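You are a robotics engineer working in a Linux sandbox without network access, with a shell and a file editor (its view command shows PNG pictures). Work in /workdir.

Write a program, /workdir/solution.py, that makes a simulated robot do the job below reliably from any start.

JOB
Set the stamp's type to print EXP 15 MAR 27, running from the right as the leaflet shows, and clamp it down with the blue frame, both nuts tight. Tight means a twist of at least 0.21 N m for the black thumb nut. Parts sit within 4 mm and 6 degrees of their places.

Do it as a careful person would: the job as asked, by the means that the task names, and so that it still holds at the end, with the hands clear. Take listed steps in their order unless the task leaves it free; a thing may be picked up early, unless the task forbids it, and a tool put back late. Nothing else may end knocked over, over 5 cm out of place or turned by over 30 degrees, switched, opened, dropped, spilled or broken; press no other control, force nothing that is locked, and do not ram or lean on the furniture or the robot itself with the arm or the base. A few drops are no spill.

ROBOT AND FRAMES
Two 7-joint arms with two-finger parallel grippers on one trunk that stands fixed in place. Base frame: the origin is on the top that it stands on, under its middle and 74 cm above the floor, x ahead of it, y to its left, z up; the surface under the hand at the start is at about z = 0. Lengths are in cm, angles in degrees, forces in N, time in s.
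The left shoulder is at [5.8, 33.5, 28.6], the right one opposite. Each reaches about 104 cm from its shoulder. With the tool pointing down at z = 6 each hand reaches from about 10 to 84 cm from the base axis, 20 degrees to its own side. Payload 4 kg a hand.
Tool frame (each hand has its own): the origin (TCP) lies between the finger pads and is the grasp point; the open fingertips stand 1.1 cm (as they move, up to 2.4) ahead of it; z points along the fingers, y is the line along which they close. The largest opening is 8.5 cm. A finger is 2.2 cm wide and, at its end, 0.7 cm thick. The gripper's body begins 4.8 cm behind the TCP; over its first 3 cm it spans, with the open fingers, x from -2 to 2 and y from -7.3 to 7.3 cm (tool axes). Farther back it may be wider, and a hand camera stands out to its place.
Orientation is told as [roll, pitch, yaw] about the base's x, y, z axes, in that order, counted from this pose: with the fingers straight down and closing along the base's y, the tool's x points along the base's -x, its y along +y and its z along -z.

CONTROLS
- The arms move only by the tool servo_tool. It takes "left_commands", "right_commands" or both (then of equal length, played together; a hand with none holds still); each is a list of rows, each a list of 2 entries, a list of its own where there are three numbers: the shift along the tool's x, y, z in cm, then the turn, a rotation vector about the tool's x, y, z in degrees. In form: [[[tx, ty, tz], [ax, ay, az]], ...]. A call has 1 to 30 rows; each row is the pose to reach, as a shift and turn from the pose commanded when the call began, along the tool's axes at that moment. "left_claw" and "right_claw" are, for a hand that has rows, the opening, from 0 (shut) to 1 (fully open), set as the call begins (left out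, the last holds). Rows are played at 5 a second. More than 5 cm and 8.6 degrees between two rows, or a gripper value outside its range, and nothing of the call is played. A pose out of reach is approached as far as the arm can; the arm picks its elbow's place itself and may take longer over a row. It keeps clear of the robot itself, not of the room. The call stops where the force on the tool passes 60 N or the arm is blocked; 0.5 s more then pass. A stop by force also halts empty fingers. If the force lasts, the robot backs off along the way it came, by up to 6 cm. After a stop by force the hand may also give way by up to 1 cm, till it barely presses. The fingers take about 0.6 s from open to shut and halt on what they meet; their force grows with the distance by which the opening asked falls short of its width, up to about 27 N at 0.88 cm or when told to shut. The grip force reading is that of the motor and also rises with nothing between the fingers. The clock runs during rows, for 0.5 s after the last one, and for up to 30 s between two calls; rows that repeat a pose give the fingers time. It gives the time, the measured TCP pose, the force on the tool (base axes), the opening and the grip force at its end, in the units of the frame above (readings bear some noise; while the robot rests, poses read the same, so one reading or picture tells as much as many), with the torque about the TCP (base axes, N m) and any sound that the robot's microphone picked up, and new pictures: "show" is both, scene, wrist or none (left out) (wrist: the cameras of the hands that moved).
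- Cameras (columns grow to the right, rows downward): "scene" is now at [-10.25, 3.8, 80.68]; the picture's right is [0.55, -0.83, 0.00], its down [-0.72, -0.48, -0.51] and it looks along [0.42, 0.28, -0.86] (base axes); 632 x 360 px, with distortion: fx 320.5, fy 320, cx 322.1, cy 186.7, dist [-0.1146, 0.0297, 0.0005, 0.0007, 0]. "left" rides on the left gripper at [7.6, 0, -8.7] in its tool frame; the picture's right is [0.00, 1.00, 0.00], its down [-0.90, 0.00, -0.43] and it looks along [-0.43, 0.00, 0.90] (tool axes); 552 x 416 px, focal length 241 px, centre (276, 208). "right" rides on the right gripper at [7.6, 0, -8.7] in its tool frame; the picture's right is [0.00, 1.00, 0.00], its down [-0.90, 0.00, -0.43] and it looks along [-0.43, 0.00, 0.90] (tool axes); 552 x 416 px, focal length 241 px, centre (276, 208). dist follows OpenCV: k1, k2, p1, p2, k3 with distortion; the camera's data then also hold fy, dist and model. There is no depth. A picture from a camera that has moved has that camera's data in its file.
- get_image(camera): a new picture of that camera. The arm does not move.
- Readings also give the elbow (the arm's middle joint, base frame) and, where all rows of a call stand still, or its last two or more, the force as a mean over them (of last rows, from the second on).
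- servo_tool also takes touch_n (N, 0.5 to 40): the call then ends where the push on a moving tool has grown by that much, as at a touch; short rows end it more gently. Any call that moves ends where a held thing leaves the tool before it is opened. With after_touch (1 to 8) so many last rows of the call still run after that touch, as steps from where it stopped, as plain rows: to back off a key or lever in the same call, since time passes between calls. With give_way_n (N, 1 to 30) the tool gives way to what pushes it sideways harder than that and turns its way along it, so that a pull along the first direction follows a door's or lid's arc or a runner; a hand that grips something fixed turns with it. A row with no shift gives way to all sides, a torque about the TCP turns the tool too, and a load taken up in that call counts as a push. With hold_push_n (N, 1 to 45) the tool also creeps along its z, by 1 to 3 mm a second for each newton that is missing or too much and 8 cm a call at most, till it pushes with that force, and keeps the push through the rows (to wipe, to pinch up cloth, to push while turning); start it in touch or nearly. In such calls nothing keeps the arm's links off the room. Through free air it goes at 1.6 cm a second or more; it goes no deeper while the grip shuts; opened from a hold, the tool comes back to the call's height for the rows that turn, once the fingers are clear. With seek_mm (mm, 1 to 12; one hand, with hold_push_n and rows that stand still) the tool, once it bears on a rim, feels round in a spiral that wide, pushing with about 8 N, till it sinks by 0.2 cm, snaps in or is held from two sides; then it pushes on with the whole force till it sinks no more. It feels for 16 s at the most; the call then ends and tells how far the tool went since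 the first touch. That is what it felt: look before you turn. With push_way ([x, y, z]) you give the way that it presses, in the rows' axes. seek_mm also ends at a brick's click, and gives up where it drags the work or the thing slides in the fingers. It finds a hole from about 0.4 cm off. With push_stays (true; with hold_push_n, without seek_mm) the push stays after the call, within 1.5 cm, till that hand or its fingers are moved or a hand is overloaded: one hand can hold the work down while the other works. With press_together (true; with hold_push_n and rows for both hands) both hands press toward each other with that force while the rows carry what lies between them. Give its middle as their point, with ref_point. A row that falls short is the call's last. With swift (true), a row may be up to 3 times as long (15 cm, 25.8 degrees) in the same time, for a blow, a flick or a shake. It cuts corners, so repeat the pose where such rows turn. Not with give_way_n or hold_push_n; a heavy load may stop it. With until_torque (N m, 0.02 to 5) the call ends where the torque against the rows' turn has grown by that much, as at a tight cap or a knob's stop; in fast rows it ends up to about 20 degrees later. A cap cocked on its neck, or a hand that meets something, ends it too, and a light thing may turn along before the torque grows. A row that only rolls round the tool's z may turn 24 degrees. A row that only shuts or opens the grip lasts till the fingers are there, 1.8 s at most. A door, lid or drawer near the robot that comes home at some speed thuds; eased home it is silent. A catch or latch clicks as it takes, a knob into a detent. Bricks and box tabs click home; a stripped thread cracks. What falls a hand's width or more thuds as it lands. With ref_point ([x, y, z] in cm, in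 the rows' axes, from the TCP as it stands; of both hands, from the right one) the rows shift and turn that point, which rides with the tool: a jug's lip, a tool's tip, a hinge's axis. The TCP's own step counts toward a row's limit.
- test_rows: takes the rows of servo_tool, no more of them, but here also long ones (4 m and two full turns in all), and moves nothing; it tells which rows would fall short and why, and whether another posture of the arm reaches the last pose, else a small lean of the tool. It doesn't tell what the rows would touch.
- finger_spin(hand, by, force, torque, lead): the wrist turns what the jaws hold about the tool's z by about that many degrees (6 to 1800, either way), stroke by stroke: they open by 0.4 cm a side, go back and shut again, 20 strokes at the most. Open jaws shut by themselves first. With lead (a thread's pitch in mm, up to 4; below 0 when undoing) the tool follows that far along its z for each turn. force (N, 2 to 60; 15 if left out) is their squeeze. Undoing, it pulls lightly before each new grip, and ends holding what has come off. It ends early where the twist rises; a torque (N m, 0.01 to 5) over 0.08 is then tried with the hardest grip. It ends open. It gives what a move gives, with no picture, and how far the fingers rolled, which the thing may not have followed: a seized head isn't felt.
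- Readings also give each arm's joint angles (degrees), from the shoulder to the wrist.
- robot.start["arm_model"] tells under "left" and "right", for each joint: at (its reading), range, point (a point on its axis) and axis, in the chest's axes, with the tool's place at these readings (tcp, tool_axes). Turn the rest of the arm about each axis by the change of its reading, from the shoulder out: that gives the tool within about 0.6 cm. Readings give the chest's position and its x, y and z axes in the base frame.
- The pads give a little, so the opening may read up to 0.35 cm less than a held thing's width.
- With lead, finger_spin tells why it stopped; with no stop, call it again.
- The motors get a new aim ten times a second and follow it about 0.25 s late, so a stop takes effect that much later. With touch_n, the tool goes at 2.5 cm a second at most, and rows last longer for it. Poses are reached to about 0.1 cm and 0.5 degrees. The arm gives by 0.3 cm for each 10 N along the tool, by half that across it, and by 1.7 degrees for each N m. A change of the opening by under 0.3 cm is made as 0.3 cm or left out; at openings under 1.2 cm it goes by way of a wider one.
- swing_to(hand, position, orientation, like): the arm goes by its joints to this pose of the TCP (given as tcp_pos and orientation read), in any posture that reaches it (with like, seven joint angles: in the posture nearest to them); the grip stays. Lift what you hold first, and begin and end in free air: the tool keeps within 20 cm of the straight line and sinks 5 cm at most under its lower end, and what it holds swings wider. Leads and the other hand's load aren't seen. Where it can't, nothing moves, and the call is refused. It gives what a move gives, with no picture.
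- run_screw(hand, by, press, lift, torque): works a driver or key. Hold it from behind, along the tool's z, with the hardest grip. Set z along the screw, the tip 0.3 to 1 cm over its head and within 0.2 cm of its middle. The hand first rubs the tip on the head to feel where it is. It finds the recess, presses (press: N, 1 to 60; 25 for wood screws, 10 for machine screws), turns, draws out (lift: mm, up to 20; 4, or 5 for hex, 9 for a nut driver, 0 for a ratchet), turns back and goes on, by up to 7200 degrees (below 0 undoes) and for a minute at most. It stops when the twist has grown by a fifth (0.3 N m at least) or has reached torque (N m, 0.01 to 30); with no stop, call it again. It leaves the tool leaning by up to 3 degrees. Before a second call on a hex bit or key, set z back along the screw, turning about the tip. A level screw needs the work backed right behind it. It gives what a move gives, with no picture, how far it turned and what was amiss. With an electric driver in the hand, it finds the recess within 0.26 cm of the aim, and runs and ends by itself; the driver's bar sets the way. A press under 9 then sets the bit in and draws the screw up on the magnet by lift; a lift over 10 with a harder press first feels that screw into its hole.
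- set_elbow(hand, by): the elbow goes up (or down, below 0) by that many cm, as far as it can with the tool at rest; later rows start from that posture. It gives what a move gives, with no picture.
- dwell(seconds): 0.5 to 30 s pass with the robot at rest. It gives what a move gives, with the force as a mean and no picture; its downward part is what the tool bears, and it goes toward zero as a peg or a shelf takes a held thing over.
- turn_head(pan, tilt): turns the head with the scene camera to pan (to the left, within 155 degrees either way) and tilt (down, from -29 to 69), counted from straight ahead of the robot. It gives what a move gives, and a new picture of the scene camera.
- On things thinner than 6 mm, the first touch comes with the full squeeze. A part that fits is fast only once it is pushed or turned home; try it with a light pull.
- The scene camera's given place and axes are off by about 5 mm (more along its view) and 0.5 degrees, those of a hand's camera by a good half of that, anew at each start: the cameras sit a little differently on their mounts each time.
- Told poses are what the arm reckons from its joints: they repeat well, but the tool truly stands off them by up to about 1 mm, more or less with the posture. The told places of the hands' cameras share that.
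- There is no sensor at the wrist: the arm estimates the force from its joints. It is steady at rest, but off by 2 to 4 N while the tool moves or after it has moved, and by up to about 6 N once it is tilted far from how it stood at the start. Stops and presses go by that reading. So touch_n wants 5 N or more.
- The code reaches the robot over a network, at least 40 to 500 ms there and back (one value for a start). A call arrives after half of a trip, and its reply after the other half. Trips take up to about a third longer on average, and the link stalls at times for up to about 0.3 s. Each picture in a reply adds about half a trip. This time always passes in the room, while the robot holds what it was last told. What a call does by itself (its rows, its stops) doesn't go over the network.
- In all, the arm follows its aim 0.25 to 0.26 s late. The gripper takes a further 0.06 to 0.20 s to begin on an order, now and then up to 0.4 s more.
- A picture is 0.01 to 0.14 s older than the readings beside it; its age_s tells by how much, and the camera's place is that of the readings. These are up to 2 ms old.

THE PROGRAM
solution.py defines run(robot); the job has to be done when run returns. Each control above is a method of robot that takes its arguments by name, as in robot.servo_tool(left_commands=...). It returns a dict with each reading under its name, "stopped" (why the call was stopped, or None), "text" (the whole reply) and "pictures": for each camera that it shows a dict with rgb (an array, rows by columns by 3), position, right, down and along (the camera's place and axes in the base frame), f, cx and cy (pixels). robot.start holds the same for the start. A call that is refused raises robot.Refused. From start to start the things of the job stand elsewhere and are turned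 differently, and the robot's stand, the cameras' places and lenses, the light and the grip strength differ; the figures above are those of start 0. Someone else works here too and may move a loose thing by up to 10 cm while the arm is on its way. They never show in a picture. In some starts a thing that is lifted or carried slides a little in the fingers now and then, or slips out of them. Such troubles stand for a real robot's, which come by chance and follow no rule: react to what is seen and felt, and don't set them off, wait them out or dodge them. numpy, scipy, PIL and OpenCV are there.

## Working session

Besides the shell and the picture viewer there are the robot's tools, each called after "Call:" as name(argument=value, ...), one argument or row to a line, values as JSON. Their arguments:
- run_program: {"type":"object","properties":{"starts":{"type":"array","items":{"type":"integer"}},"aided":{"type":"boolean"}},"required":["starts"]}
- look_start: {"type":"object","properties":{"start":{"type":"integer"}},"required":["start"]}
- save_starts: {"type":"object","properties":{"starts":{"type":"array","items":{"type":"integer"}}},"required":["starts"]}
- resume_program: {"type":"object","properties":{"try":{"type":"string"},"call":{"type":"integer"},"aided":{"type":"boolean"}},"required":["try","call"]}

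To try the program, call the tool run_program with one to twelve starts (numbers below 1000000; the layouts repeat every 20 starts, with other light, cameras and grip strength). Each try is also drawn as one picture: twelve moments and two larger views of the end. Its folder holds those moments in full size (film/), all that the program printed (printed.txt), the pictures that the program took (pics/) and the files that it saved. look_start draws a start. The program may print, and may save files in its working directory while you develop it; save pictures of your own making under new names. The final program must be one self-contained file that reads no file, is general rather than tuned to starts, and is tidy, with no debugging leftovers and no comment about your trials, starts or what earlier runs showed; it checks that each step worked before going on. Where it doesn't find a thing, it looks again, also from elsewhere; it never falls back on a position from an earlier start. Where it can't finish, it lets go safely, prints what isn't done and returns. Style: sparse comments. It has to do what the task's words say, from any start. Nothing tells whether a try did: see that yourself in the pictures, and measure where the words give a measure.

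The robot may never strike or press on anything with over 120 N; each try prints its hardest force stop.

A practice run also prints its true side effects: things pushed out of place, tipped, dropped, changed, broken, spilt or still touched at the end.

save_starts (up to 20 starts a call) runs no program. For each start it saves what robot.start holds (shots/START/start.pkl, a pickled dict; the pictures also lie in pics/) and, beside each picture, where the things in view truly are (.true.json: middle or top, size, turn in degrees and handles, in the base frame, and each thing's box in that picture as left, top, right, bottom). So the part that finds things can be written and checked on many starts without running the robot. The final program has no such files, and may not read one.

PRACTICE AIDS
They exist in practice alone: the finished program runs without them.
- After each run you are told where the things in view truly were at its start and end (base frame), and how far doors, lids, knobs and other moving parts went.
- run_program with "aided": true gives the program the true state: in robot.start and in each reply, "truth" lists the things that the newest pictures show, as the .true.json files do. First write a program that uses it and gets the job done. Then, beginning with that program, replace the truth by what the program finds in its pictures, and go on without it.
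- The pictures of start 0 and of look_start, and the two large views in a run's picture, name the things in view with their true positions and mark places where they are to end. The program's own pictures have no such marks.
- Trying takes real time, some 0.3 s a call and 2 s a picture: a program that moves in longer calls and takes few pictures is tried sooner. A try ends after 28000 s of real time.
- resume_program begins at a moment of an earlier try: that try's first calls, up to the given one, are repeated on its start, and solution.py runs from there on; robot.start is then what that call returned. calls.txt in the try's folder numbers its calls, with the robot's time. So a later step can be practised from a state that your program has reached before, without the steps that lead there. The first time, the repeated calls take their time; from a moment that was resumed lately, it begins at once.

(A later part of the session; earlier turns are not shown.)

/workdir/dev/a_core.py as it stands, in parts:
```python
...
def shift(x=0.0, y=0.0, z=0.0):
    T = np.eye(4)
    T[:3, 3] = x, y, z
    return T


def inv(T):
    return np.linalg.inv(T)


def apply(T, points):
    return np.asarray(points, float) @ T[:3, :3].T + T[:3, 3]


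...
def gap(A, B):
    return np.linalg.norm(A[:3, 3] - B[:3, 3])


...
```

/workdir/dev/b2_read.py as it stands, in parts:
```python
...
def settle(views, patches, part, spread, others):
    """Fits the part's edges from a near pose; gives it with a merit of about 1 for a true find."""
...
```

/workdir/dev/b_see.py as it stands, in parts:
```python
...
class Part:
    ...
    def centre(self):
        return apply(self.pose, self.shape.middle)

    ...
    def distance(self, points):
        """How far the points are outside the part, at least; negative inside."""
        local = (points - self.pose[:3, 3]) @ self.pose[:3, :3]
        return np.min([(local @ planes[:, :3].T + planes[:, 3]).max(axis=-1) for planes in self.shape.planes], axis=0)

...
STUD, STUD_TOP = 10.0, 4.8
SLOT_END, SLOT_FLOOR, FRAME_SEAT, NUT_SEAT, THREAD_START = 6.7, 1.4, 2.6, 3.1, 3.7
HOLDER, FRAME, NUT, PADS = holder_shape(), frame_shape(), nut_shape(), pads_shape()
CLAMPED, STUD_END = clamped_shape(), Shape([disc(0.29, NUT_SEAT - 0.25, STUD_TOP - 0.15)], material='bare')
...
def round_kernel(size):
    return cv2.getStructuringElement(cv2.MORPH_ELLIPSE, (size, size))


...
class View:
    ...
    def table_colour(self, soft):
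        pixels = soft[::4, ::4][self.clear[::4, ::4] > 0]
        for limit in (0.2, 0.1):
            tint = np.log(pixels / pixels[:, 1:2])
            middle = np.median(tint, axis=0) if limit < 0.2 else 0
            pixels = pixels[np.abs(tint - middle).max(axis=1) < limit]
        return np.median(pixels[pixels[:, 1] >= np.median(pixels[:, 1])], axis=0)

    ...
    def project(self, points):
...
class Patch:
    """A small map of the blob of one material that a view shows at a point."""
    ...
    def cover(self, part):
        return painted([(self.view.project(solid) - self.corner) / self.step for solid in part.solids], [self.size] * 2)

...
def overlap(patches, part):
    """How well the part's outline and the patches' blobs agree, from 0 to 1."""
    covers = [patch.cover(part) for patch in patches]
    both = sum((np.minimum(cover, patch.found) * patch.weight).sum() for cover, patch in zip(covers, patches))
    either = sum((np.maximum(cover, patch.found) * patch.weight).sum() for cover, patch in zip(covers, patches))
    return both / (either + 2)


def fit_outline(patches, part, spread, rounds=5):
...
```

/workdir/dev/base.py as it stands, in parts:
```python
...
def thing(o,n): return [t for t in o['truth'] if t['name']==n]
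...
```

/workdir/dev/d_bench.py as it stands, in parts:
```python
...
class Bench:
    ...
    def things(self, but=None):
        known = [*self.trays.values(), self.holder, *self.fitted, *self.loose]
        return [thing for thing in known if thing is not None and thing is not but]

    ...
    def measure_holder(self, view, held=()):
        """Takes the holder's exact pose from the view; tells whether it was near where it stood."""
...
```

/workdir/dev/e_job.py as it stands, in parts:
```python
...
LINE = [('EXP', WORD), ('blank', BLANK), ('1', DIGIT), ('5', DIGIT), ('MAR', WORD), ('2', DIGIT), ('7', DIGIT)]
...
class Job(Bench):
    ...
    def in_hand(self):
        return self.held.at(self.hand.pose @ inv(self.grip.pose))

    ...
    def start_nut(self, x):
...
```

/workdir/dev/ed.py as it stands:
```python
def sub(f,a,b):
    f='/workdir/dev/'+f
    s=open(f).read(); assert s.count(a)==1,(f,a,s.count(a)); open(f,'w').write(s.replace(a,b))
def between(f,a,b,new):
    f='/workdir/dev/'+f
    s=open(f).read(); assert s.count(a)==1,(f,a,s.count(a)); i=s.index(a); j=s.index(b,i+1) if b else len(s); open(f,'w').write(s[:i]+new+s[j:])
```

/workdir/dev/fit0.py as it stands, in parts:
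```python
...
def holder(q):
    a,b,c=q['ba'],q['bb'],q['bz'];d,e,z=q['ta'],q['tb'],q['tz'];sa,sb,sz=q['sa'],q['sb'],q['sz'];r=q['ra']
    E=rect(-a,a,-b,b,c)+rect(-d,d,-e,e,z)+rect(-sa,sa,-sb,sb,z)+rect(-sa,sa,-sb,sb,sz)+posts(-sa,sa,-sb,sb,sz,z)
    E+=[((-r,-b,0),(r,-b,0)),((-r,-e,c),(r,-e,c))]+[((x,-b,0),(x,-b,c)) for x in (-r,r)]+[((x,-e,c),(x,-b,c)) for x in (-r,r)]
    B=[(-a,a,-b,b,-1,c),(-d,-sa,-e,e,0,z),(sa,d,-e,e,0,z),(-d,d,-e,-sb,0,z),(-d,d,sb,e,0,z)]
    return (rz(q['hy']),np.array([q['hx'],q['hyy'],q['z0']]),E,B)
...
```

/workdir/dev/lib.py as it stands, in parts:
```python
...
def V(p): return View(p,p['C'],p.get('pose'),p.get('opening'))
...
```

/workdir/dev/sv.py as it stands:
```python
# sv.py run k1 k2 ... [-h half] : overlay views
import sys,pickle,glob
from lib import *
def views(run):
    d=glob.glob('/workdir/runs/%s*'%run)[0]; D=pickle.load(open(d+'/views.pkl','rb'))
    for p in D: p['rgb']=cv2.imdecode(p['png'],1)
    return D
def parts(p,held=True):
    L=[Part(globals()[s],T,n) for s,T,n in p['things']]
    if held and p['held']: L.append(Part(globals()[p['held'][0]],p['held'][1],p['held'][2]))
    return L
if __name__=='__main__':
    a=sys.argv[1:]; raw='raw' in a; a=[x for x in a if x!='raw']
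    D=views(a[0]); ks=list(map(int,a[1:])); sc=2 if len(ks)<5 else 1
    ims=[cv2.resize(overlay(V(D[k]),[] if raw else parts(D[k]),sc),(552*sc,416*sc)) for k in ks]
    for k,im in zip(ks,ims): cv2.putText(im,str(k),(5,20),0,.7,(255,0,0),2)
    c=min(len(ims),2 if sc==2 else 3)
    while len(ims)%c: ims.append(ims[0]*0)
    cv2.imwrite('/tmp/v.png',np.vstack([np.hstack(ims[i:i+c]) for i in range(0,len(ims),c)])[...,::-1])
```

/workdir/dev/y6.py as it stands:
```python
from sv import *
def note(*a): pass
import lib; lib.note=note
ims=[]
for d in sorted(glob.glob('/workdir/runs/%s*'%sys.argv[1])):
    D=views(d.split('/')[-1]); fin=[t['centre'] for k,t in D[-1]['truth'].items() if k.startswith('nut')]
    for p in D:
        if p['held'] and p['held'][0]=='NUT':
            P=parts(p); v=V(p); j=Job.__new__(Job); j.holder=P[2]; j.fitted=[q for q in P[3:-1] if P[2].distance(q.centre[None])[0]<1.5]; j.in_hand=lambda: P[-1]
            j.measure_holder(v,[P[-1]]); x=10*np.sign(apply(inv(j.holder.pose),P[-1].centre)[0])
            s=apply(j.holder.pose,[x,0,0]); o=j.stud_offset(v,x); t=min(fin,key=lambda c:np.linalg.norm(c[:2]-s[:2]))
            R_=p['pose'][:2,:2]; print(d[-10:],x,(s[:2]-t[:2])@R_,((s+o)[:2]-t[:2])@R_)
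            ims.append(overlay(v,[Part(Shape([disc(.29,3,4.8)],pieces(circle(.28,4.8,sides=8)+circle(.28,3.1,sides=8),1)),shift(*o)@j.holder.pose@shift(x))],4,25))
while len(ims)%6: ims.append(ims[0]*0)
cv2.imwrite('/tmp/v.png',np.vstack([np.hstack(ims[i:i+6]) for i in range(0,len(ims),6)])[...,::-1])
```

View /tmp/v.png

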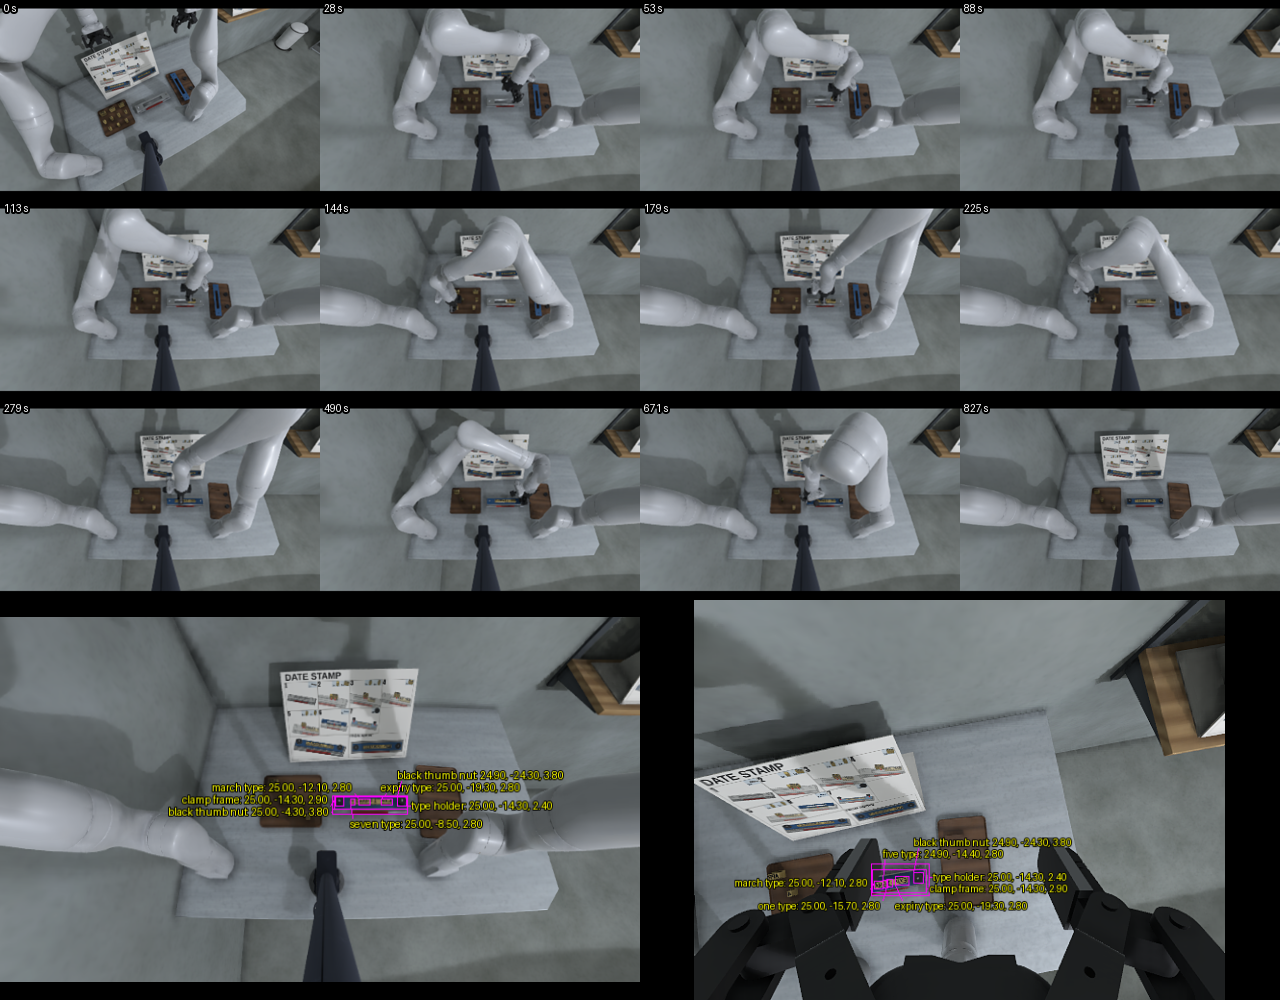

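```bash
cd /workdir/runs; sed -n '/right nut on/,/tightening/p' 022_start56/log.txt | grep -v "T nut" | cut -c1-210 | head -50; echo; sed -n '/left nut on/,/tightening/p' 022_start45/log.txt | cut -c1-170 | grep -v "^#.*servo.*\] *$" | head -90
```

```text
  * STEP putting the right nut on
#177 289s servo r [27.42, -37.89, 15.63] [0.3, -10.3, 105.1] F[-0.2, 1.6, 0.4] o8.53 J[23, 9, 53, 135, -19, 49, -31] E[13, -31, 70] _claw=1.0   
#178 290s servo r [27.42, -37.87, 15.64] [0.3, -10.3, 105.2] F[-0.1, 1.6, 0.4] o8.53 J[23, 9, 53, 135, -19, 49, -31] E[13, -31, 70]  LOOK30  
  * tray blue [27.66 -38.68 0.90] -4.73 0.76 0.97
  * blob [30.64 -43.12 1.80] 5.99 (None [30.61 -43.11 1.30] 118.22 0.00) 1.10
  * blob [21.66 -42.36 1.80] 6.31 (None [21.64 -42.37 1.30] 64.35 0.00) 1.05
  * blob [33.06 -27.99 1.80] 13.69 (None [31.94 -28.00 0.70] 31.30 0.00) 0.45
  * plan nut right lean 15.00 15.00 width 2.75 5.55 cost 15
#180 293s servo r [21.74, -42.92, 8.68] [0.0, -15.2, 109.3] F[0.6, 1.1, 0.9] o5.60 J[-15, 23, 37, 140, -30, 40, 7] E[22, -38, 67] _claw=0.65   
#182 294s servo r [21.77, -42.91, 8.67] [0.0, -15.2, 109.4] F[0.6, 1.1, 0.7] o5.60 J[-15, 23, 37, 140, -30, 40, 7] E[22, -38, 67]  LOOK31  
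  * confirm nut nut [21.66 -42.38 1.30] [0.02 -0.01 0.00] 0.00 1.06
#183 296s servo r [21.73, -42.92, 6.15] [0.0, -15.2, 109.4] F[0.2, -0.2, 1.0] o5.60 J[-19, 28, 33, 142, -36, 35, 14] E[25, -40, 66]    
#184 297s servo r [21.94, -43.04, 6.06] [0.0, -15.2, 109.4] F[-0.6, 1.1, 0.3] o5.60 J[-19, 28, 33, 142, -36, 35, 14] E[25, -40, 66]    
#185 298s servo r [21.84, -42.91, 6.15] [0.0, -15.2, 109.4] F[-0.1, -0.3, -0.3] o5.60 J[-19, 28, 33, 142, -36, 35, 14] E[25, -40, 66]    
#186 299s servo r [21.81, -42.91, 4.04] [0.0, -15.2, 109.4] F[0.2, 1.0, 1.2] o5.60 J[-23, 32, 28, 143, -42, 30, 19] E[27, -42, 64] uch_n=8   
#187 300s servo r [21.83, -42.9, 3.49] [0.0, -15.2, 109.4] F[0.1, -0.1, 1.0] o5.60 J[-24, 33, 27, 143, -44, 29, 20] E[27, -43, 64] uch_n=8   
#188 302s servo r [21.81, -42.9, 3.48] [0.0, -15.2, 109.3] F[0.0, -0.1, 1.1] o0.00 J[-24, 33, 27, 143, -44, 29, 20] E[27, -43, 64] _claw=0.0   
  * gripped 0.00 2.75 [-0.06 0.01 0.04]
#189 304s servo r [21.81, -42.9, 3.48] [0.0, -15.2, 109.3] F[0.0, 0.0, 1.0] o5.51 J[-24, 33, 27, 143, -44, 29, 20] E[27, -43, 64] _claw=0.65   
  * mishap
#190 306s servo r [21.76, -42.9, 9.2] [0.0, -15.2, 109.3] F[-0.5, -0.1, -1.4] o5.51 J[-14, 22, 38, 140, -28, 41, 5] E[21, -38, 68]    
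#192 309s servo r [20.86, -41.9, 15.69] [0.0, -10.1, 149.9] F[-0.3, 0.4, -0.4] o8.53 J[0, 4, 34, 138, -2, 49, 5] E[9, -34, 71] _claw=1.0   
#193 310s servo r [20.86, -41.91, 15.69] [0.0, -10.1, 149.9] F[-0.1, 0.5, -0.4] o8.53 J[0, 4, 34, 138, -2, 49, 5] E[9, -34, 71]  LOOK32  
  * tray blue [26.64 -38.61 0.90] -4.76 0.90 0.72
  * confirm nut nut [30.63 -43.11 1.30] [0.02 0.01 0.00] 0.00 1.11
  * blob [29.88 -39.18 1.80] 6.24 (None [29.81 -39.12 1.30] 157.60 0.00) 1.07
  * plan nut right lean 6.00 6.00 width 2.75 5.55 cost 6
#195 314s servo r [29.92, -39.32, 8.69] [0.2, -5.9, 112.5] F[-0.2, 0.3, 0.5] o5.51 J[4, 21, 30, 137, -28, 32, -18] E[21, -33, 68] _claw=0.65   
#197 315s servo r [29.91, -39.32, 8.7] [0.2, -5.9, 112.6] F[-0.3, 0.3, 0.5] o5.51 J[4, 21, 30, 137, -28, 32, -18] E[21, -33, 68]  LOOK33  
  * confirm nut nut [29.81 -39.15 1.30] [0.00 -0.03 0.00] 0.00 1.06
#198 316s servo r [29.9, -39.34, 5.98] [0.2, -5.9, 112.5] F[-1.0, 0.9, 1.3] o5.51 J[0, 26, 26, 139, -35, 26, -10] E[25, -34, 66]    
#199 318s servo r [29.87, -39.3, 3.93] [0.2, -5.9, 112.6] F[-1.1, 0.1, 0.7] o5.51 J[-5, 30, 21, 140, -41, 22, -5] E[27, -35, 65] uch_n=8   
#200 319s servo r [29.87, -39.4, 3.83] [0.2, -5.9, 112.5] F[-1.4, 0.3, 0.8] o5.51 J[-5, 30, 20, 140, -41, 22, -4] E[27, -35, 65]    
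#201 320s servo r [29.9, -39.38, 3.32] [0.2, -5.9, 112.6] F[-0.9, 0.4, 1.5] o5.51 J[-6, 31, 19, 140, -42, 20, -3] E[28, -36, 65] uch_n=8   
#202 322s servo r [29.89, -39.38, 3.31] [0.2, -5.9, 112.6] F[-0.8, 0.2, 1.6] o2.75 J[-6, 31, 19, 140, -42, 20, -3] E[28, -36, 65] _claw=0.0   
  * gripped 2.75 2.75 [0.01 0.01 0.09]
#203 324s servo r [29.92, -39.41, 8.66] [0.2, -5.9, 112.6] F[0.2, -0.1, -1.0] o2.75 J[4, 21, 32, 137, -28, 32, -16] E[22, -33, 68]    
#204 328s servo r [23.06, -24.77, 8.66] [0.0, -6.4, -165.6] F[1.4, 0.3, -0.9] o2.61 J[32, 16, 10, 144, -8, 26, -1] E[16, -27, 69]    
#205 329s servo r [23.07, -24.78, 8.67] [0.0, -6.3, -165.6] F[1.4, 0.3, -0.8] o2.61 J[32, 16, 10, 144, -8, 26, -1] E[16, -27, 69]  LOOK34  
  * holder [24.95 -14.14 -0.14] -90.48 0.81
  * stud [24.86 -24.23 3.61] [-0.00 -0.09 0.00] 0.78
#206 330s servo r [25.15, -24.2, 8.69] [0.2, -6.0, -165.7] F[-0.1, 1.0, 0.5] o2.61 J[31, 18, 10, 141, -8, 28, 0] E[17, -27, 69]    
#207 331s servo r [25.16, -24.22, 7.83] [0.1, -6.0, -165.6] F[-0.2, 0.5, 0.9] o2.61 J[30, 19, 9, 142, -8, 26, 0] E[18, -26, 68]    
#208 334s servo r [25.22, -24.16, 6.43] [0.2, -5.9, -165.7] F[0.1, 1.3, 0.9] o2.61 J[30, 22, 9, 143, -11, 22, 3] E[20, -25, 67] uch_n=7  stopped in row 8 (right hand): the force on the tool changed by as much a
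  * lowered nut [-0.06 0.11 0.15] [0.10 1.30 0.90]
#209 335s servo r [25.12, -24.15, 6.43] [0.2, -5.9, -165.7] F[0.5, 1.0, 0.0] o4.41 J[30, 22, 9, 143, -11, 22, 3] E[20, -25, 67] _claw=0.51   
#210 337s servo r [25.15, -24.22, 9.46] [0.0, -6.2, -165.6] F[0.5, 0.1, -1.3] o4.41 J[32, 16, 11, 140, -8, 30, 0] E[16, -27, 69]    
#211 338s servo r [25.13, -24.23, 9.44] [0.0, -6.2, -165.6] F[0.5, -0.1, -1.3] o4.41 J[32, 16, 11, 140, -8, 30, 0] E[16, -27, 69]  LOOK35  
  * holder [24.91 -14.18 -0.13] -90.42 0.80
  * nut height [10.07 0.06 3.71] 1.08

  * STEP putting the left nut on
  * plan nut left lean 0.00 0.00 width 2.75 5.55 cost 0
#248 589s servo l [31.33, -32.74, 8.68] [0.1, -0.2, 96.7] F[0.8, -0.3, 0.2] o5.60 J[66, 70, -14, 27, 13, 84, 11] E[23, -3, 43] _claw=0.65   
#250 590s servo l [31.33, -32.74, 8.7] [0.1, -0.1, 96.8] F[0.9, -0.3, 0.0] o5.60 J[66, 70, -14, 27, 13, 84, 11] E[23, -3, 43]  LOOK40  
  * confirm nut nut [31.27 -32.79 1.30] [-0.02 0.04 0.00] 0.00 1.08
#253 594s servo l [31.29, -32.78, 3.86] [0.0, -0.2, 96.8] F[0.4, -0.3, 1.8] o5.60 J[66, 72, -14, 31, 13, 78, 10] E[23, -3, 42] uch_n=8   
#254 595s servo l [31.28, -32.8, 3.29] [0.1, -0.2, 96.8] F[1.9, -0.8, 1.0] o5.60 J[66, 73, -14, 31, 13, 77, 10] E[23, -3, 41] uch_n=8   
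#255 597s servo l [31.29, -32.8, 3.32] [0.0, -0.2, 96.4] F[0.7, -0.4, 1.9] o2.76 J[66, 73, -14, 31, 13, 77, 11] E[23, -3, 41] _claw=0.0   
  * gripped 2.76 2.75 [0.02 -0.01 0.02]
  T nut1 [31.2, -32.8, 6.7] 180.0 0
  T nut1 [32.5, -13.7, 6.7] -151.0 0
#258 602s servo l [32.54, -13.74, 8.74] [-0.2, -0.1, 125.3] F[1.4, 0.9, -0.3] o2.76 J[55, 44, -9, 84, 8, 52, -12] E[23, 9, 59]  LOOK41  
  T nut1 [32.5, -13.8, 6.7] -151.0 0
  * holder [24.10 -13.87 0.14] 170.09 0.69
  * stud [33.86 -15.60 3.89] [-0.10 -0.01 0.00] 0.82
  T nut1 [33.8, -15.6, 6.7] -151.0 0
  T nut1 [33.8, -15.6, 6.2] -151.0 0
#261 607s servo l [33.83, -15.64, 6.59] [-0.2, -0.1, 125.3] F[1.4, 0.9, 1.6] o2.76 J[55, 48, -9, 80, 8, 53, -12] E[24, 7, 57] uch_n=7   
  T nut1 [33.8, -15.6, 4.6] -151.0 0
  * lowered nut [-0.02 0.03 0.06] [1.40 0.90 1.60]
#262 608s servo l [33.84, -15.64, 6.58] [-0.2, -0.1, 125.3] F[1.5, 1.0, 1.8] o4.35 J[55, 48, -9, 80, 8, 53, -12] E[24, 7, 57] _claw=0.51   
  T nut1 [33.8, -15.6, 4.4] -153.0 0
#264 610s servo l [33.79, -15.63, 9.6] [-0.2, -0.1, 125.3] F[1.1, 0.2, -2.4] o4.35 J[55, 46, -9, 78, 8, 56, -11] E[24, 8, 58]  LOOK42  
  * holder [24.17 -13.89 -0.13] 170.09 0.85
  * nut height [-10.01 0.02 4.33] 0.66
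#266 613s servo l [23.49, -12.85, 15.03] [0.0, -9.9, 120.1] F[0.1, 0.3, -0.6] o8.53 J[61, 41, -12, 79, 6, 71, -14] E[20, 9, 61] _claw=1.0   
#267 614s servo l [23.49, -12.85, 15.03] [0.0, -10.0, 120.1] F[0.2, 0.5, -0.7] o8.53 J[61, 41, -12, 79, 6, 71, -14] E[20, 9, 61]  LOOK43  
  * holder [24.20 -13.89 0.10] 170.00 0.73
#269 616s servo l [33.35, -14.82, 15.65] [0.0, -10.0, 120.1] F[1.2, 0.5, 0.2] o8.53 J[55, 48, -11, 63, 8, 80, -5] E[24, 8, 57] _claw=1.0   
#270 617s servo l [33.33, -14.83, 15.69] [0.0, -10.0, 120.1] F[1.2, 0.5, 0.4] o8.53 J[55, 48, -11, 63, 8, 80, -5] E[24, 8, 57]  LOOK44  
  * blob [28.42 -21.05 1.80] 9.84 (None [28.99 -20.84 2.60] -98.12 90.00) 0.33
  * blob [29.29 -12.81 3.50] 25.84 (None [29.28 -12.62 3.37] -133.54 90.00) 0.23
  * blob [26.03 -13.78 4.90] 1.25 (None [25.25 -12.15 5.30] -123.93 90.00) 0.34
#272 620s servo l [25.65, -25.67, 15.34] [-0.2, 0.0, 110.3] F[1.0, 1.1, -0.1] o8.53 J[66, 50, -13, 58, 10, 73, -8] E[20, 4, 56] _claw=1.0   
#273 620s servo l [25.65, -25.66, 15.36] [-0.1, 0.0, 110.3] F[0.8, 1.1, -0.1] o8.53 J[66, 50, -13, 58, 10, 73, -8] E[20, 4, 56]  LOOK45  
  * tray blue [26.77 -28.64 0.90] 0.02 0.84 1.00
  * blob [18.66 -17.30 1.80] 13.20 (None [18.71 -17.13 1.17] 70.06 90.00) 0.41
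  * blob [34.48 -16.89 4.00] 6.42 (None [34.40 -15.95 4.57] -153.58 90.00) 0.59
#275 623s servo l [33.3, -14.82, 13.9] [0.1, -10.0, 120.0] F[0.3, -1.3, -0.4] o8.53 J[55, 49, -11, 64, 8, 78, -5] E[25, 7, 56] _claw=1.0   
#276 624s servo l [33.27, -14.85, 13.88] [0.1, -10.1, 120.0] F[0.2, -1.2, -0.3] o8.53 J[55, 49, -11, 64, 8, 78, -5] E[25, 7, 56]  LOOK46  
#279 626s servo l [30.06, -21.28, 13.14] [0.1, -10.1, 120.0] F[-1.8, 1.8, 0.5] o8.53 J[62, 56, -10, 51, 7, 84, -10] E[23, 3, 52]  LOOK47  
#282 629s servo l [40.45, -15.27, 13.17] [0.1, -10.1, 120.0] F[0.9, 1.1, -2.4] o8.53 J[51, 56, -10, 51, 9, 84, 1] E[28, 6, 52]  LOOK48  
  * inspect 3 (None [33.81 -15.61 4.40] -152.16 0.50) 0.69
  * plan nut left lean 0.50 0.00 width 2.75 5.55 cost 0
#284 633s servo l [33.73, -15.56, 9.52] [0.0, 0.7, 117.9] F[1.6, -0.2, -1.0] o5.52 J[53, 46, -13, 80, 11, 55, -6] E[25, 9, 58] _claw=0.65   
#286 634s servo l [33.76, -15.56, 9.48] [0.1, 0.7, 117.9] F[1.7, -0.1, -0.7] o5.52 J[53, 46, -13, 79, 11, 55, -6] E[25, 9, 58]  LOOK49  
  * confirm nut nut [33.86 -15.60 4.40] [0.05 0.01 0.00] 0.00 0.81
#289 638s servo l [33.95, -15.54, 6.86] [0.1, 0.6, 117.9] F[1.1, 0.6, 1.0] o5.52 J[53, 48, -13, 80, 12, 52, -6] E[25, 8, 57] uch_n=8   
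#291 640s servo l [33.86, -15.55, 6.42] [0.1, 0.6, 117.9] F[0.4, 1.7, 2.1] o5.52 J[53, 48, -12, 81, 12, 52, -7] E[25, 8, 57] uch_n=8   
#292 641s servo l [33.84, -15.63, 6.43] [0.0, 0.6, 117.9] F[1.2, 1.9, 1.8] o2.80 J[53, 48, -12, 80, 12, 52, -7] E[25, 8, 56] _claw=0.0   
  * gripped 2.80 2.75 [-0.03 -0.02 -0.01]
  T type holder [23.9, -13.7, 2.4] 171.0 0
  T expiry type [19.0, -12.9, 2.8] 171.0 0
  T blank type [21.2, -13.2, 2.6] 171.0 0
  T one type [22.5, -13.4, 2.8] 171.0 0
  T five type [23.8, -13.6, 2.8] 171.0 0
  T march type [26.1, -14.0, 2.8] 171.0 0
  T two type [28.3, -14.4, 2.8] 171.0 0
  T seven type [29.6, -14.6, 2.8] 171.0 0
  T clamp frame [24.0, -13.6, 2.9] -9.0 0
  T nut1 [33.8, -15.6, 6.7] -152.0 1
  T nut1 [33.2, -13.6, 6.7] -159.0 1
#295 645s servo l [33.26, -13.62, 8.77] [-0.2, 0.1, 110.3] F[1.1, 1.0, 0.6] o2.80 J[51, 45, -15, 84, 13, 53, 0] E[25, 10, 58]  LOOK50  
  * holder [24.29 -13.75 0.03] 170.78 0.72
  * stud [33.85 -15.31 3.78] [-0.31 0.05 0.00] 0.83
  T nut1 [33.7, -15.3, 6.7] -159.0 1
  T nut1 [33.7, -15.3, 6.0] -159.0 1
#298 650s servo l [33.83, -15.32, 6.58] [-0.2, 0.3, 110.9] F[2.5, 0.6, 0.0] o2.80 J[52, 48, -14, 81, 14, 52, -1] E[26, 8, 57] uch_n=7   
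  T nut1 [33.7, -15.3, 4.5] -159.0 1
  * lowered nut [0.01 0.05 0.13] [2.50 0.60 0.00]
#299 651s servo l [33.81, -15.32, 6.57] [-0.2, 0.2, 110.9] F[1.7, 0.8, 0.4] o4.40 J[52, 48, -14, 81, 14, 52, -1] E[26, 8, 57] _claw=0.52   
  T nut1 [33.8, -15.3, 4.4] -159.0 0
#301 653s servo l [33.8, -15.3, 9.57] [-0.2, 0.2, 110.9] F[1.0, 0.0, -2.3] o4.40 J[52, 46, -15, 79, 13, 56, 0] E[25, 9, 58]  LOOK51  
  * holder [24.05 -13.73 0.15] 170.75 0.69
  * nut height [-9.96 0.00 3.67] 0.74
  * STEP tightening the left nut
```

```bash
cd /workdir/dev; cat > y8.py <<'E'
from sv import *
run=sys.argv[1]; D=views(run); ims=[];ls=[]
for k in map(int,sys.argv[2:]):
    p=D[k]; v=V(p); P=parts(p)
    nuts=[t for n,t in p['truth'].items() if n.startswith('nut')]
    t=min(nuts,key=lambda t:np.linalg.norm(v.project(np.array(t['centre']))-[276,230]))
    c=v.project(np.array(t['centre'])).astype(int); h=45
    cr=lambda im: cv2.resize(np.pad(im,((h,h),(h,h),(0,0)))[c[1]:c[1]+2*h,c[0]:c[0]+2*h],None,fx=2.2,fy=2.2,interpolation=cv2.INTER_CUBIC)
    ims.append(np.vstack([cr(p['rgb']),cr(np.repeat((v.layers['black']*255).astype(np.uint8)[...,None],3,2))]))
    print(k,p['rgb'][c[1]-4:c[1]+5:4,c[0]-8:c[0]+9:4].reshape(-1,3).tolist(),v.table_colour(cv2.GaussianBlur(v.rgb,(0,0),.7)+3))
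cv2.imwrite('/tmp/v.png',np.hstack(ims)[...,::-1])
E
python y8.py 022_start45 42 44 46 49 51 52; grep -h "nut height" ../runs/0{19,20,22}*/log.txt | awk '{print $NF}' | sort -n | head -30 | tr '\n' ' '
```

```text
42 [[48, 49, 47], [49, 51, 48], [42, 43, 45], [44, 43, 43], [43, 46, 46], [43, 42, 43], [44, 45, 46], [43, 45, 43], [40, 39, 40], [44, 44, 46], [39, 40, 40], [22, 21, 23], [31, 30, 28], [21, 21, 20], [40, 38, 40]] [151.419 152.779 150.133]
44 [[46, 45, 45], [51, 51, 51], [49, 49, 46], [47, 45, 49], [45, 45, 45], [50, 52, 52], [47, 47, 47], [49, 47, 48], [49, 49, 50], [46, 45, 48], [47, 45, 47], [36, 36, 37], [67, 68, 68], [32, 31, 33], [45, 47, 48]] [153.554 154.502 151.741]
46 [[41, 42, 41], [42, 42, 42], [42, 42, 43], [43, 44, 42], [43, 43, 43], [43, 43, 44], [40, 40, 43], [42, 44, 43], [43, 42, 42], [44, 45, 45], [41, 41, 41], [27, 29, 29], [53, 54, 52], [16, 15, 17], [43, 44, 44]] [138.956 140.301 138.222]
49 [[42, 41, 42], [41, 41, 43], [43, 40, 41], [42, 42, 43], [38, 38, 40], [39, 40, 41], [40, 41, 41], [43, 44, 45], [42, 43, 44], [46, 47, 48], [38, 38, 38], [25, 23, 25], [50, 49, 50], [19, 21, 20], [37, 37, 39]] [143.752 145.13  142.52 ]
51 [[45, 48, 46], [48, 48, 46], [45, 45, 45], [47, 50, 50], [45, 48, 48], [50, 51, 51], [46, 46, 48], [47, 45, 46], [47, 49, 47], [49, 50, 50], [46, 47, 47], [34, 33, 33], [57, 56, 56], [30, 29, 30], [47, 45, 45]] [161.028 162.484 159.569]
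52 [[44, 42, 44], [42, 44, 44], [41, 43, 44], [45, 46, 47], [46, 47, 46], [45, 45, 46], [42, 42, 42], [40, 39, 40], [43, 43, 43], [43, 44, 44], [42, 43, 42], [28, 25, 28], [48, 47, 49], [19, 21, 18], [39, 38, 38]] [150.    151.249 148.756]
0.66 0.69 0.70 0.71 0.71 0.71 0.73 0.74 0.74 0.74 0.74 0.75 0.76 0.78 0.79 0.79 0.80 0.81 0.81 0.82 0.82 0.82 0.83 0.83 0.84 0.84 0.84 0.85 0.85 0.85 
```

View /tmp/v.png

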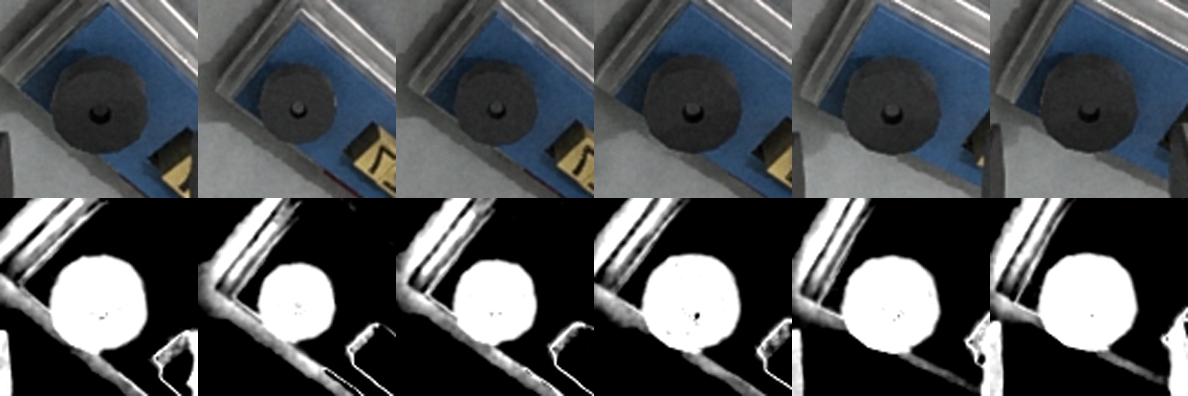

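```bash
cd /workdir/dev; cat > y9.py <<'E'
from sv import *
import lib
last=[None]
def note(*a): last[0]=a
lib.note=note
res=[]
for pre in sys.argv[1:]:
  for d in sorted(glob.glob('/workdir/runs/%s*'%pre)):
    D=views(d.split('/')[-1]); out=[]
    for k,p in enumerate(D):
        if p['held'] or p.get('pose') is None or not any(t[0]=='FRAME' for t in p['things']): continue
        P=parts(p); H=P[2]
        fit=[q for q in P[3:] if H.distance(q.centre[None])[0]<1.5]
        if not any(q.shape is FRAME for q in fit): continue
        l=apply(inv(H.pose),p['pose'][:3,3])
        if abs(abs(l[0])-10)>1.5 or abs(l[1])>1.5 or l[2]>11: continue
        x=10*np.sign(l[0]); s=apply(H.pose,[x,0,0])
        ts=[t for n,t in p['truth'].items() if n.startswith('nut') and np.linalg.norm(t['centre'][:2]-s[:2])<.6]
        if not ts: continue
        j=Job.__new__(Job); j.holder=H; j.fitted=fit; j.loose=[]; j.trays={}
        v=V(p); j.measure_holder(v,[Part(NUT,H.pose@shift(x,0,3.7))])
        h=j.nut_height(v,x); m=last[0][-1]; z=min(t['centre'][2] for t in ts)-.7
        h2=j.nut_height(v,-x) if 0 else 0
        res.append(((h or 0)-z,m)); out.append('%.1f:%+.2f/%.2f'%(z,(h or 0)-z,m))
    print(d[-11:],*out)
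r=np.array(res); print(r.mean(0),r.std(0),r.min(0),r.max(0))
E
python y9.py 020 022 | tail -1
python - <<'E'
from ed import *
between('e_job.py',"    def nut_height(self, view, x):","    def start_nut(self, x):",'''    def on_frame(self, view, material, part, others):
        """A patch round the part, kept to where the blue frame lies behind."""
        patch = Patch(view, material, part.centre, part.shape.radius + 1.0, others)
        patch.weight *= cv2.erode(patch.cover(self.fitted[len(LINE)]), round_kernel(int(12 / (part.shape.radius + 0.4))))
        return [patch]

    def nut_height(self, view, x):
        """How high the nut on this stud stands; None if there is none."""
        others = [thing for thing in self.things() if thing.shape is not NUT]
        nuts = [Part(NUT, self.holder.pose @ shift(x, 0, z)) for z in (NUT_SEAT, THREAD_START, STUD_TOP - 0.2)]
        patches = self.on_frame(view, 'black', nuts[1], [])
        nut, merit = max((settle([view], patches, nut, (0.05, 0.05, 0.4, 0.01, 0.01, 0.01), others) for nut in nuts), key=lambda fit: fit[1])
        note('nut height', (inv(self.holder.pose) @ nut.pose)[:3, 3], merit)
        return (inv(self.holder.pose) @ nut.pose)[2, 3] if merit > 0.65 else None

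    def stud_offset(self, view, x):
        """How far this stud shows from where the holder's pose puts it."""
        stud = Part(STUD_END, self.holder.pose @ shift(x))
        patches = self.on_frame(view, 'bare', stud, [self.in_hand()])
        seen = fit_outline(patches, stud, (0.2, 0.2, 0.01, 0.01, 0.01, 0.01), rounds=8)
        note('stud', seen.centre, seen.centre - stud.centre, overlap(patches, seen))
        return (seen.centre - stud.centre) * (overlap(patches, seen) > 0.42 and gap(seen.pose, stud.pose) < 0.5)

''')
E
python y9.py 020 022; python y6.py 020 | awk '{print}' | head -20
```

```text
[0.035 1.001] [0.113 0.127] [-0.168  0.659] [0.631 1.117]
020_start10 3.7:+0.01/1.10 3.7:+0.00/1.11 3.1:+0.04/1.05 3.7:+0.21/1.10 3.7:+0.17/1.10 3.1:+0.21/1.04
020_start11 3.7:+0.06/1.10 3.7:+0.03/1.11 3.1:+0.03/1.08 3.7:-0.16/1.11 3.7:-0.15/1.12 3.1:-0.09/1.07
020_start12 3.7:-0.06/1.14 3.7:-0.09/1.13 3.1:-0.06/1.09 3.7:+0.01/1.12 3.7:-0.07/1.13 3.1:+0.02/1.09
020_start13 3.7:+0.07/1.12 3.7:+0.04/1.13 3.1:+0.06/1.08 3.7:-0.03/1.12 3.7:-0.06/1.02 3.1:-0.04/1.00
020_start14 3.7:-0.02/1.12 3.7:+0.00/1.12 3.1:+0.03/1.06 3.7:+0.02/1.12 3.7:+0.07/1.10 3.1:+0.15/1.06
020_start15 3.7:+0.05/1.11 3.7:-0.08/1.11 3.1:-0.08/1.09 3.1:-0.06/1.08 3.1:-0.06/1.08 3.1:-0.02/1.08 3.1:-0.01/1.08
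/020_start8 3.7:+0.04/1.06 3.7:+0.10/1.08 3.1:+0.12/1.03 3.7:-0.04/1.11 3.7:-0.05/1.10 3.1:+0.15/1.04
/020_start9 3.7:+0.03/1.07 3.7:+0.00/1.10 3.1:+0.03/1.06 3.7:-0.00/1.08 3.7:+0.03/1.08 3.1:+0.35/1.03 3.1:+0.17/1.05
022_start40 3.7:-0.01/1.12 3.7:+0.03/1.12 3.1:+0.12/1.07 3.7:+0.03/1.11 3.7:+0.01/1.12 3.1:+0.04/1.06
022_start41 3.7:+0.02/1.11 3.7:-0.00/1.13 3.1:-0.01/1.08 3.7:+0.06/1.13 3.7:+0.15/1.13 3.1:+0.19/1.07
022_start44 3.7:-0.04/1.12 3.7:-0.01/1.12 3.1:-0.03/1.06 3.7:-0.05/1.12 3.7:+0.02/1.10 3.1:+0.02/1.06
022_start45 3.7:+0.01/1.11 3.7:-0.02/1.11 3.1:+0.01/1.08 3.7:+0.63/0.98 3.7:+0.19/1.10 3.7:-0.03/1.11 3.7:+0.11/1.09 3.1:-0.04/1.06
022_start55 3.7:+0.05/1.11 3.7:-0.03/1.10 3.1:-0.03/1.07 3.7:+0.04/1.12 3.7:+0.05/1.12 3.1:+0.06/1.08
022_start56 3.1:-0.03/1.08 3.7:-0.04/1.04 3.7:-0.04/1.04 3.1:+0.00/1.02
022_start57 3.7:-0.15/1.07 3.7:-0.17/1.11 3.1:+0.02/1.06 3.7:+0.22/1.11 3.7:+0.23/1.10 3.1:+0.24/1.07
022_start59 3.7:+0.04/1.11 3.7:+0.00/1.11 3.1:-0.01/1.07 3.7:+0.14/1.11 3.7:+0.12/1.11 3.1:+0.19/1.08
[0.034 1.089] [0.11  0.032] [-0.168  0.984] [0.631 1.138]
20_start10 10.0 [ 0.069 -0.156] [ 0.073 -0.167]
20_start10 -10.0 [ 0.219 -0.174] [ 0.153 -0.186]
20_start11 10.0 [ 0.009 -0.028] [0.004 0.   ]
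20_start11 -10.0 [-0.065  0.066] [-0.034  0.015]
20_start12 10.0 [-0.116 -0.063] [-0.075  0.019]
20_start12 -10.0 [ 0.017 -0.006] [-0.071  0.011]
20_start13 10.0 [ 0.037 -0.145] [ 0.05  -0.088]
20_start13 -10.0 [-0.11  -0.113] [-0.113 -0.141]
20_start14 10.0 [-0.004 -0.009] [0.014 0.051]
20_start14 -10.0 [0.209 0.044] [ 0.065 -0.031]
20_start15 10.0 [ 0.153 -0.103] [0.096 0.04 ]
020_start8 10.0 [ 0.052 -0.153] [-0.075  0.007]
020_start8 -10.0 [-0.025  0.015] [-0.02  0.07]
020_start9 10.0 [ 0.002 -0.071] [ 0.016 -0.039]
020_start9 -10.0 [0.027 0.021] [-0.025  0.058]
```

```bash
cd /workdir/dev; for s in 0.1 0.2 0.4; do sed -i "s/nut, (0\.[0-9]*, 0\.[0-9]*, 0.4, 0.01, 0.01, 0.01), others/nut, ($s, $s, 0.4, 0.01, 0.01, 0.01), others/" e_job.py; python y9.py 020 022 | tail -1; done; python y9.py 020 022
```

```text
[0.034 1.091] [0.104 0.031] [-0.162  0.986] [0.706 1.138]
[0.035 1.091] [0.121 0.031] [-0.238  0.994] [0.907 1.139]
[0.036 1.091] [0.129 0.031] [-0.262  0.988] [0.981 1.137]
020_start10 3.7:+0.00/1.10 3.7:-0.01/1.11 3.1:+0.04/1.06 3.7:+0.17/1.11 3.7:+0.13/1.12 3.1:+0.12/1.04
020_start11 3.7:+0.10/1.10 3.7:+0.04/1.11 3.1:+0.04/1.09 3.7:-0.17/1.11 3.7:-0.12/1.12 3.1:-0.02/1.08
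020_start12 3.7:+0.05/1.14 3.7:+0.02/1.13 3.1:+0.09/1.09 3.7:+0.01/1.12 3.7:-0.06/1.13 3.1:+0.03/1.09
020_start13 3.7:+0.10/1.12 3.7:+0.07/1.13 3.1:+0.08/1.08 3.7:+0.06/1.12 3.7:+0.03/1.03 3.1:+0.06/1.00
020_start14 3.7:-0.02/1.12 3.7:-0.00/1.12 3.1:+0.05/1.05 3.7:-0.11/1.13 3.7:-0.05/1.10 3.1:+0.01/1.07
020_start15 3.7:-0.01/1.12 3.7:-0.03/1.11 3.1:+0.00/1.09 3.1:-0.01/1.08 3.1:-0.06/1.07 3.1:+0.01/1.08 3.1:+0.00/1.08
/020_start8 3.7:+0.07/1.06 3.7:+0.12/1.08 3.1:+0.17/1.03 3.7:-0.05/1.11 3.7:-0.07/1.10 3.1:+0.05/1.04
/020_start9 3.7:+0.03/1.06 3.7:-0.02/1.10 3.1:+0.02/1.06 3.7:-0.26/1.12 3.7:-0.17/1.10 3.1:+0.30/1.03 3.1:-0.02/1.05
022_start40 3.7:-0.11/1.13 3.7:-0.07/1.12 3.1:+0.05/1.08 3.7:+0.11/1.10 3.7:+0.09/1.12 3.1:+0.05/1.06
022_start41 3.7:+0.08/1.11 3.7:+0.01/1.13 3.1:-0.04/1.09 3.7:-0.07/1.14 3.7:+0.00/1.13 3.1:+0.11/1.08
022_start44 3.7:+0.10/1.12 3.7:+0.11/1.11 3.1:+0.26/1.07 3.7:-0.07/1.11 3.7:+0.03/1.10 3.1:+0.04/1.06
022_start45 3.7:-0.00/1.11 3.7:-0.07/1.11 3.1:-0.02/1.08 3.7:+0.98/0.99 3.7:+0.16/1.10 3.7:-0.07/1.11 3.7:+0.08/1.09 3.1:-0.08/1.06
022_start55 3.7:+0.00/1.11 3.7:-0.01/1.10 3.1:-0.03/1.08 3.7:+0.04/1.12 3.7:+0.04/1.12 3.1:+0.07/1.08
022_start56 3.1:+0.01/1.07 3.7:-0.02/1.04 3.7:-0.02/1.04 3.1:+0.08/1.01
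022_start57 3.7:+0.07/1.08 3.7:-0.05/1.10 3.1:+0.06/1.06 3.7:+0.14/1.12 3.7:+0.21/1.10 3.1:+0.21/1.07
022_start59 3.7:+0.11/1.11 3.7:+0.02/1.11 3.1:+0.00/1.06 3.7:-0.01/1.13 3.7:-0.02/1.12 3.1:+0.10/1.09
[0.036 1.091] [0.129 0.031] [-0.262  0.988] [0.981 1.137]
```

```bash
cd /workdir/dev; python - <<'E'
from ed import *
between('e_job.py',"        nuts = [Part(NUT, self.holder.pose @ shift(x, 0, z))","        note('nut height'",'''        nut = Part(NUT, self.holder.pose @ shift(x, 0, THREAD_START))
        patches = self.on_frame(view, 'black', nut, [])
        nut = fit_outline(patches, nut, (0.12, 0.12, 0.6, 0.01, 0.01, 0.01), rounds=8)
        nut, merit = settle([view], patches, nut, (0.1, 0.1, 0.2, 0.01, 0.01, 0.01), others)
''')
E
python y9.py 019 020 022
```

```text
019_start15 3.7:-0.18/1.07
019_start18 3.7:+0.01/1.13 3.7:+0.02/1.12 3.1:+0.01/1.07 3.7:-0.09/1.12 3.7:-0.01/1.13 3.1:-0.12/1.10
/019_start2 3.7:+0.02/1.10 3.7:-0.02/1.14 3.1:-0.07/1.10 3.7:+0.21/1.10 3.7:+0.13/1.13 3.1:+0.12/1.10
/019_start3 3.7:-0.02/1.11 3.7:-0.06/1.13 3.1:-0.12/1.08 3.7:-0.23/1.13 3.7:-0.17/1.12 3.1:-0.14/1.07
/019_start4 3.7:+0.01/1.12 3.7:+0.19/1.14 3.1:+0.03/1.07 3.7:+0.01/1.13 3.7:+0.07/1.13 3.1:+0.03/1.05
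/019_start5 3.7:+0.06/1.06 3.7:+0.09/1.09 3.1:+0.18/1.03 3.7:-0.15/1.10 3.7:-0.13/1.07 3.1:-0.11/1.03
/019_start6 3.7:-0.20/1.11 3.7:-0.13/1.12 3.1:-0.20/1.06 3.7:-0.17/1.11 3.7:-0.19/1.11 3.1:-0.13/1.04
/019_start7 3.7:+0.03/1.09 3.7:-0.05/1.12 3.1:-0.14/1.09 3.7:+0.18/1.13 3.7:+0.14/1.12 3.1:+0.17/1.09
020_start10 3.7:-0.13/1.10 3.7:-0.21/1.12 3.1:-0.25/1.04 3.7:+0.29/1.11 3.7:+0.24/1.11 3.1:+0.25/1.04
020_start11 3.7:-0.08/1.12 3.7:-0.12/1.13 3.1:-0.14/1.08 3.7:-0.19/1.11 3.7:-0.19/1.12 3.1:-0.13/1.06
020_start12 3.7:-0.00/1.14 3.7:-0.05/1.13 3.1:-0.08/1.09 3.7:-0.05/1.12 3.7:-0.09/1.13 3.1:-0.04/1.08
020_start13 3.7:+0.01/1.12 3.7:-0.04/1.13 3.1:-0.09/1.08 3.7:+0.03/1.12 3.7:-0.09/1.02 3.1:-0.05/1.00
020_start14 3.7:-0.16/1.13 3.7:-0.12/1.13 3.1:-0.24/1.07 3.7:-0.07/1.13 3.7:+0.05/1.10 3.1:+0.16/1.07
020_start15 3.7:+0.02/1.12 3.7:+0.03/1.11 3.1:+0.02/1.09 3.1:+0.04/1.08 3.1:+0.01/1.08 3.1:+0.06/1.07 3.1:+0.08/1.08
/020_start8 3.7:-0.06/1.06 3.7:+0.23/1.08 3.1:+0.40/1.03 3.7:+0.04/1.11 3.7:-0.02/1.10 3.1:+0.04/1.05
/020_start9 3.7:-0.14/1.07 3.7:-0.18/1.11 3.1:-0.31/1.04 3.7:-0.14/1.11 3.7:+0.11/1.06 3.1:+0.57/1.02 3.1:+0.18/1.05
022_start40 3.7:-0.05/1.13 3.7:-0.07/1.12 3.1:+0.18/1.07 3.7:-0.04/1.11 3.7:-0.03/1.12 3.1:-0.07/1.06
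022_start41 3.7:-0.00/1.11 3.7:-0.10/1.12 3.1:-0.19/1.08 3.7:+0.02/1.13 3.7:+0.11/1.13 3.1:+0.18/1.07
022_start44 3.7:+0.06/1.12 3.7:+0.07/1.11 3.1:+0.12/1.07 3.7:-0.22/1.11 3.7:-0.07/1.11 3.1:-0.12/1.06
022_start45 3.7:+0.03/1.10 3.7:-0.01/1.11 3.1:+0.12/1.08 3.7:+0.06/1.09 3.7:+0.07/1.11 3.7:-0.15/1.11 3.7:+0.00/1.09 3.1:-0.17/1.06
022_start55 3.7:+0.01/1.11 3.7:-0.00/1.10 3.1:+0.00/1.08 3.7:+0.04/1.12 3.7:+0.05/1.12 3.1:+0.01/1.07
022_start56 3.1:-0.21/1.08 3.7:-0.25/1.04 3.7:-0.23/1.04 3.1:-0.16/1.01
022_start57 3.7:+0.03/1.07 3.7:-0.09/1.11 3.1:-0.13/1.05 3.7:+0.20/1.12 3.7:+0.24/1.10 3.1:+0.27/1.07
022_start59 3.7:-0.04/1.11 3.7:-0.19/1.12 3.1:-0.37/1.07 3.7:+0.07/1.12 3.7:+0.09/1.11 3.1:+0.15/1.09
[-0.018  1.094] [0.144 0.031] [-0.366  1.003] [0.573 1.141]
```

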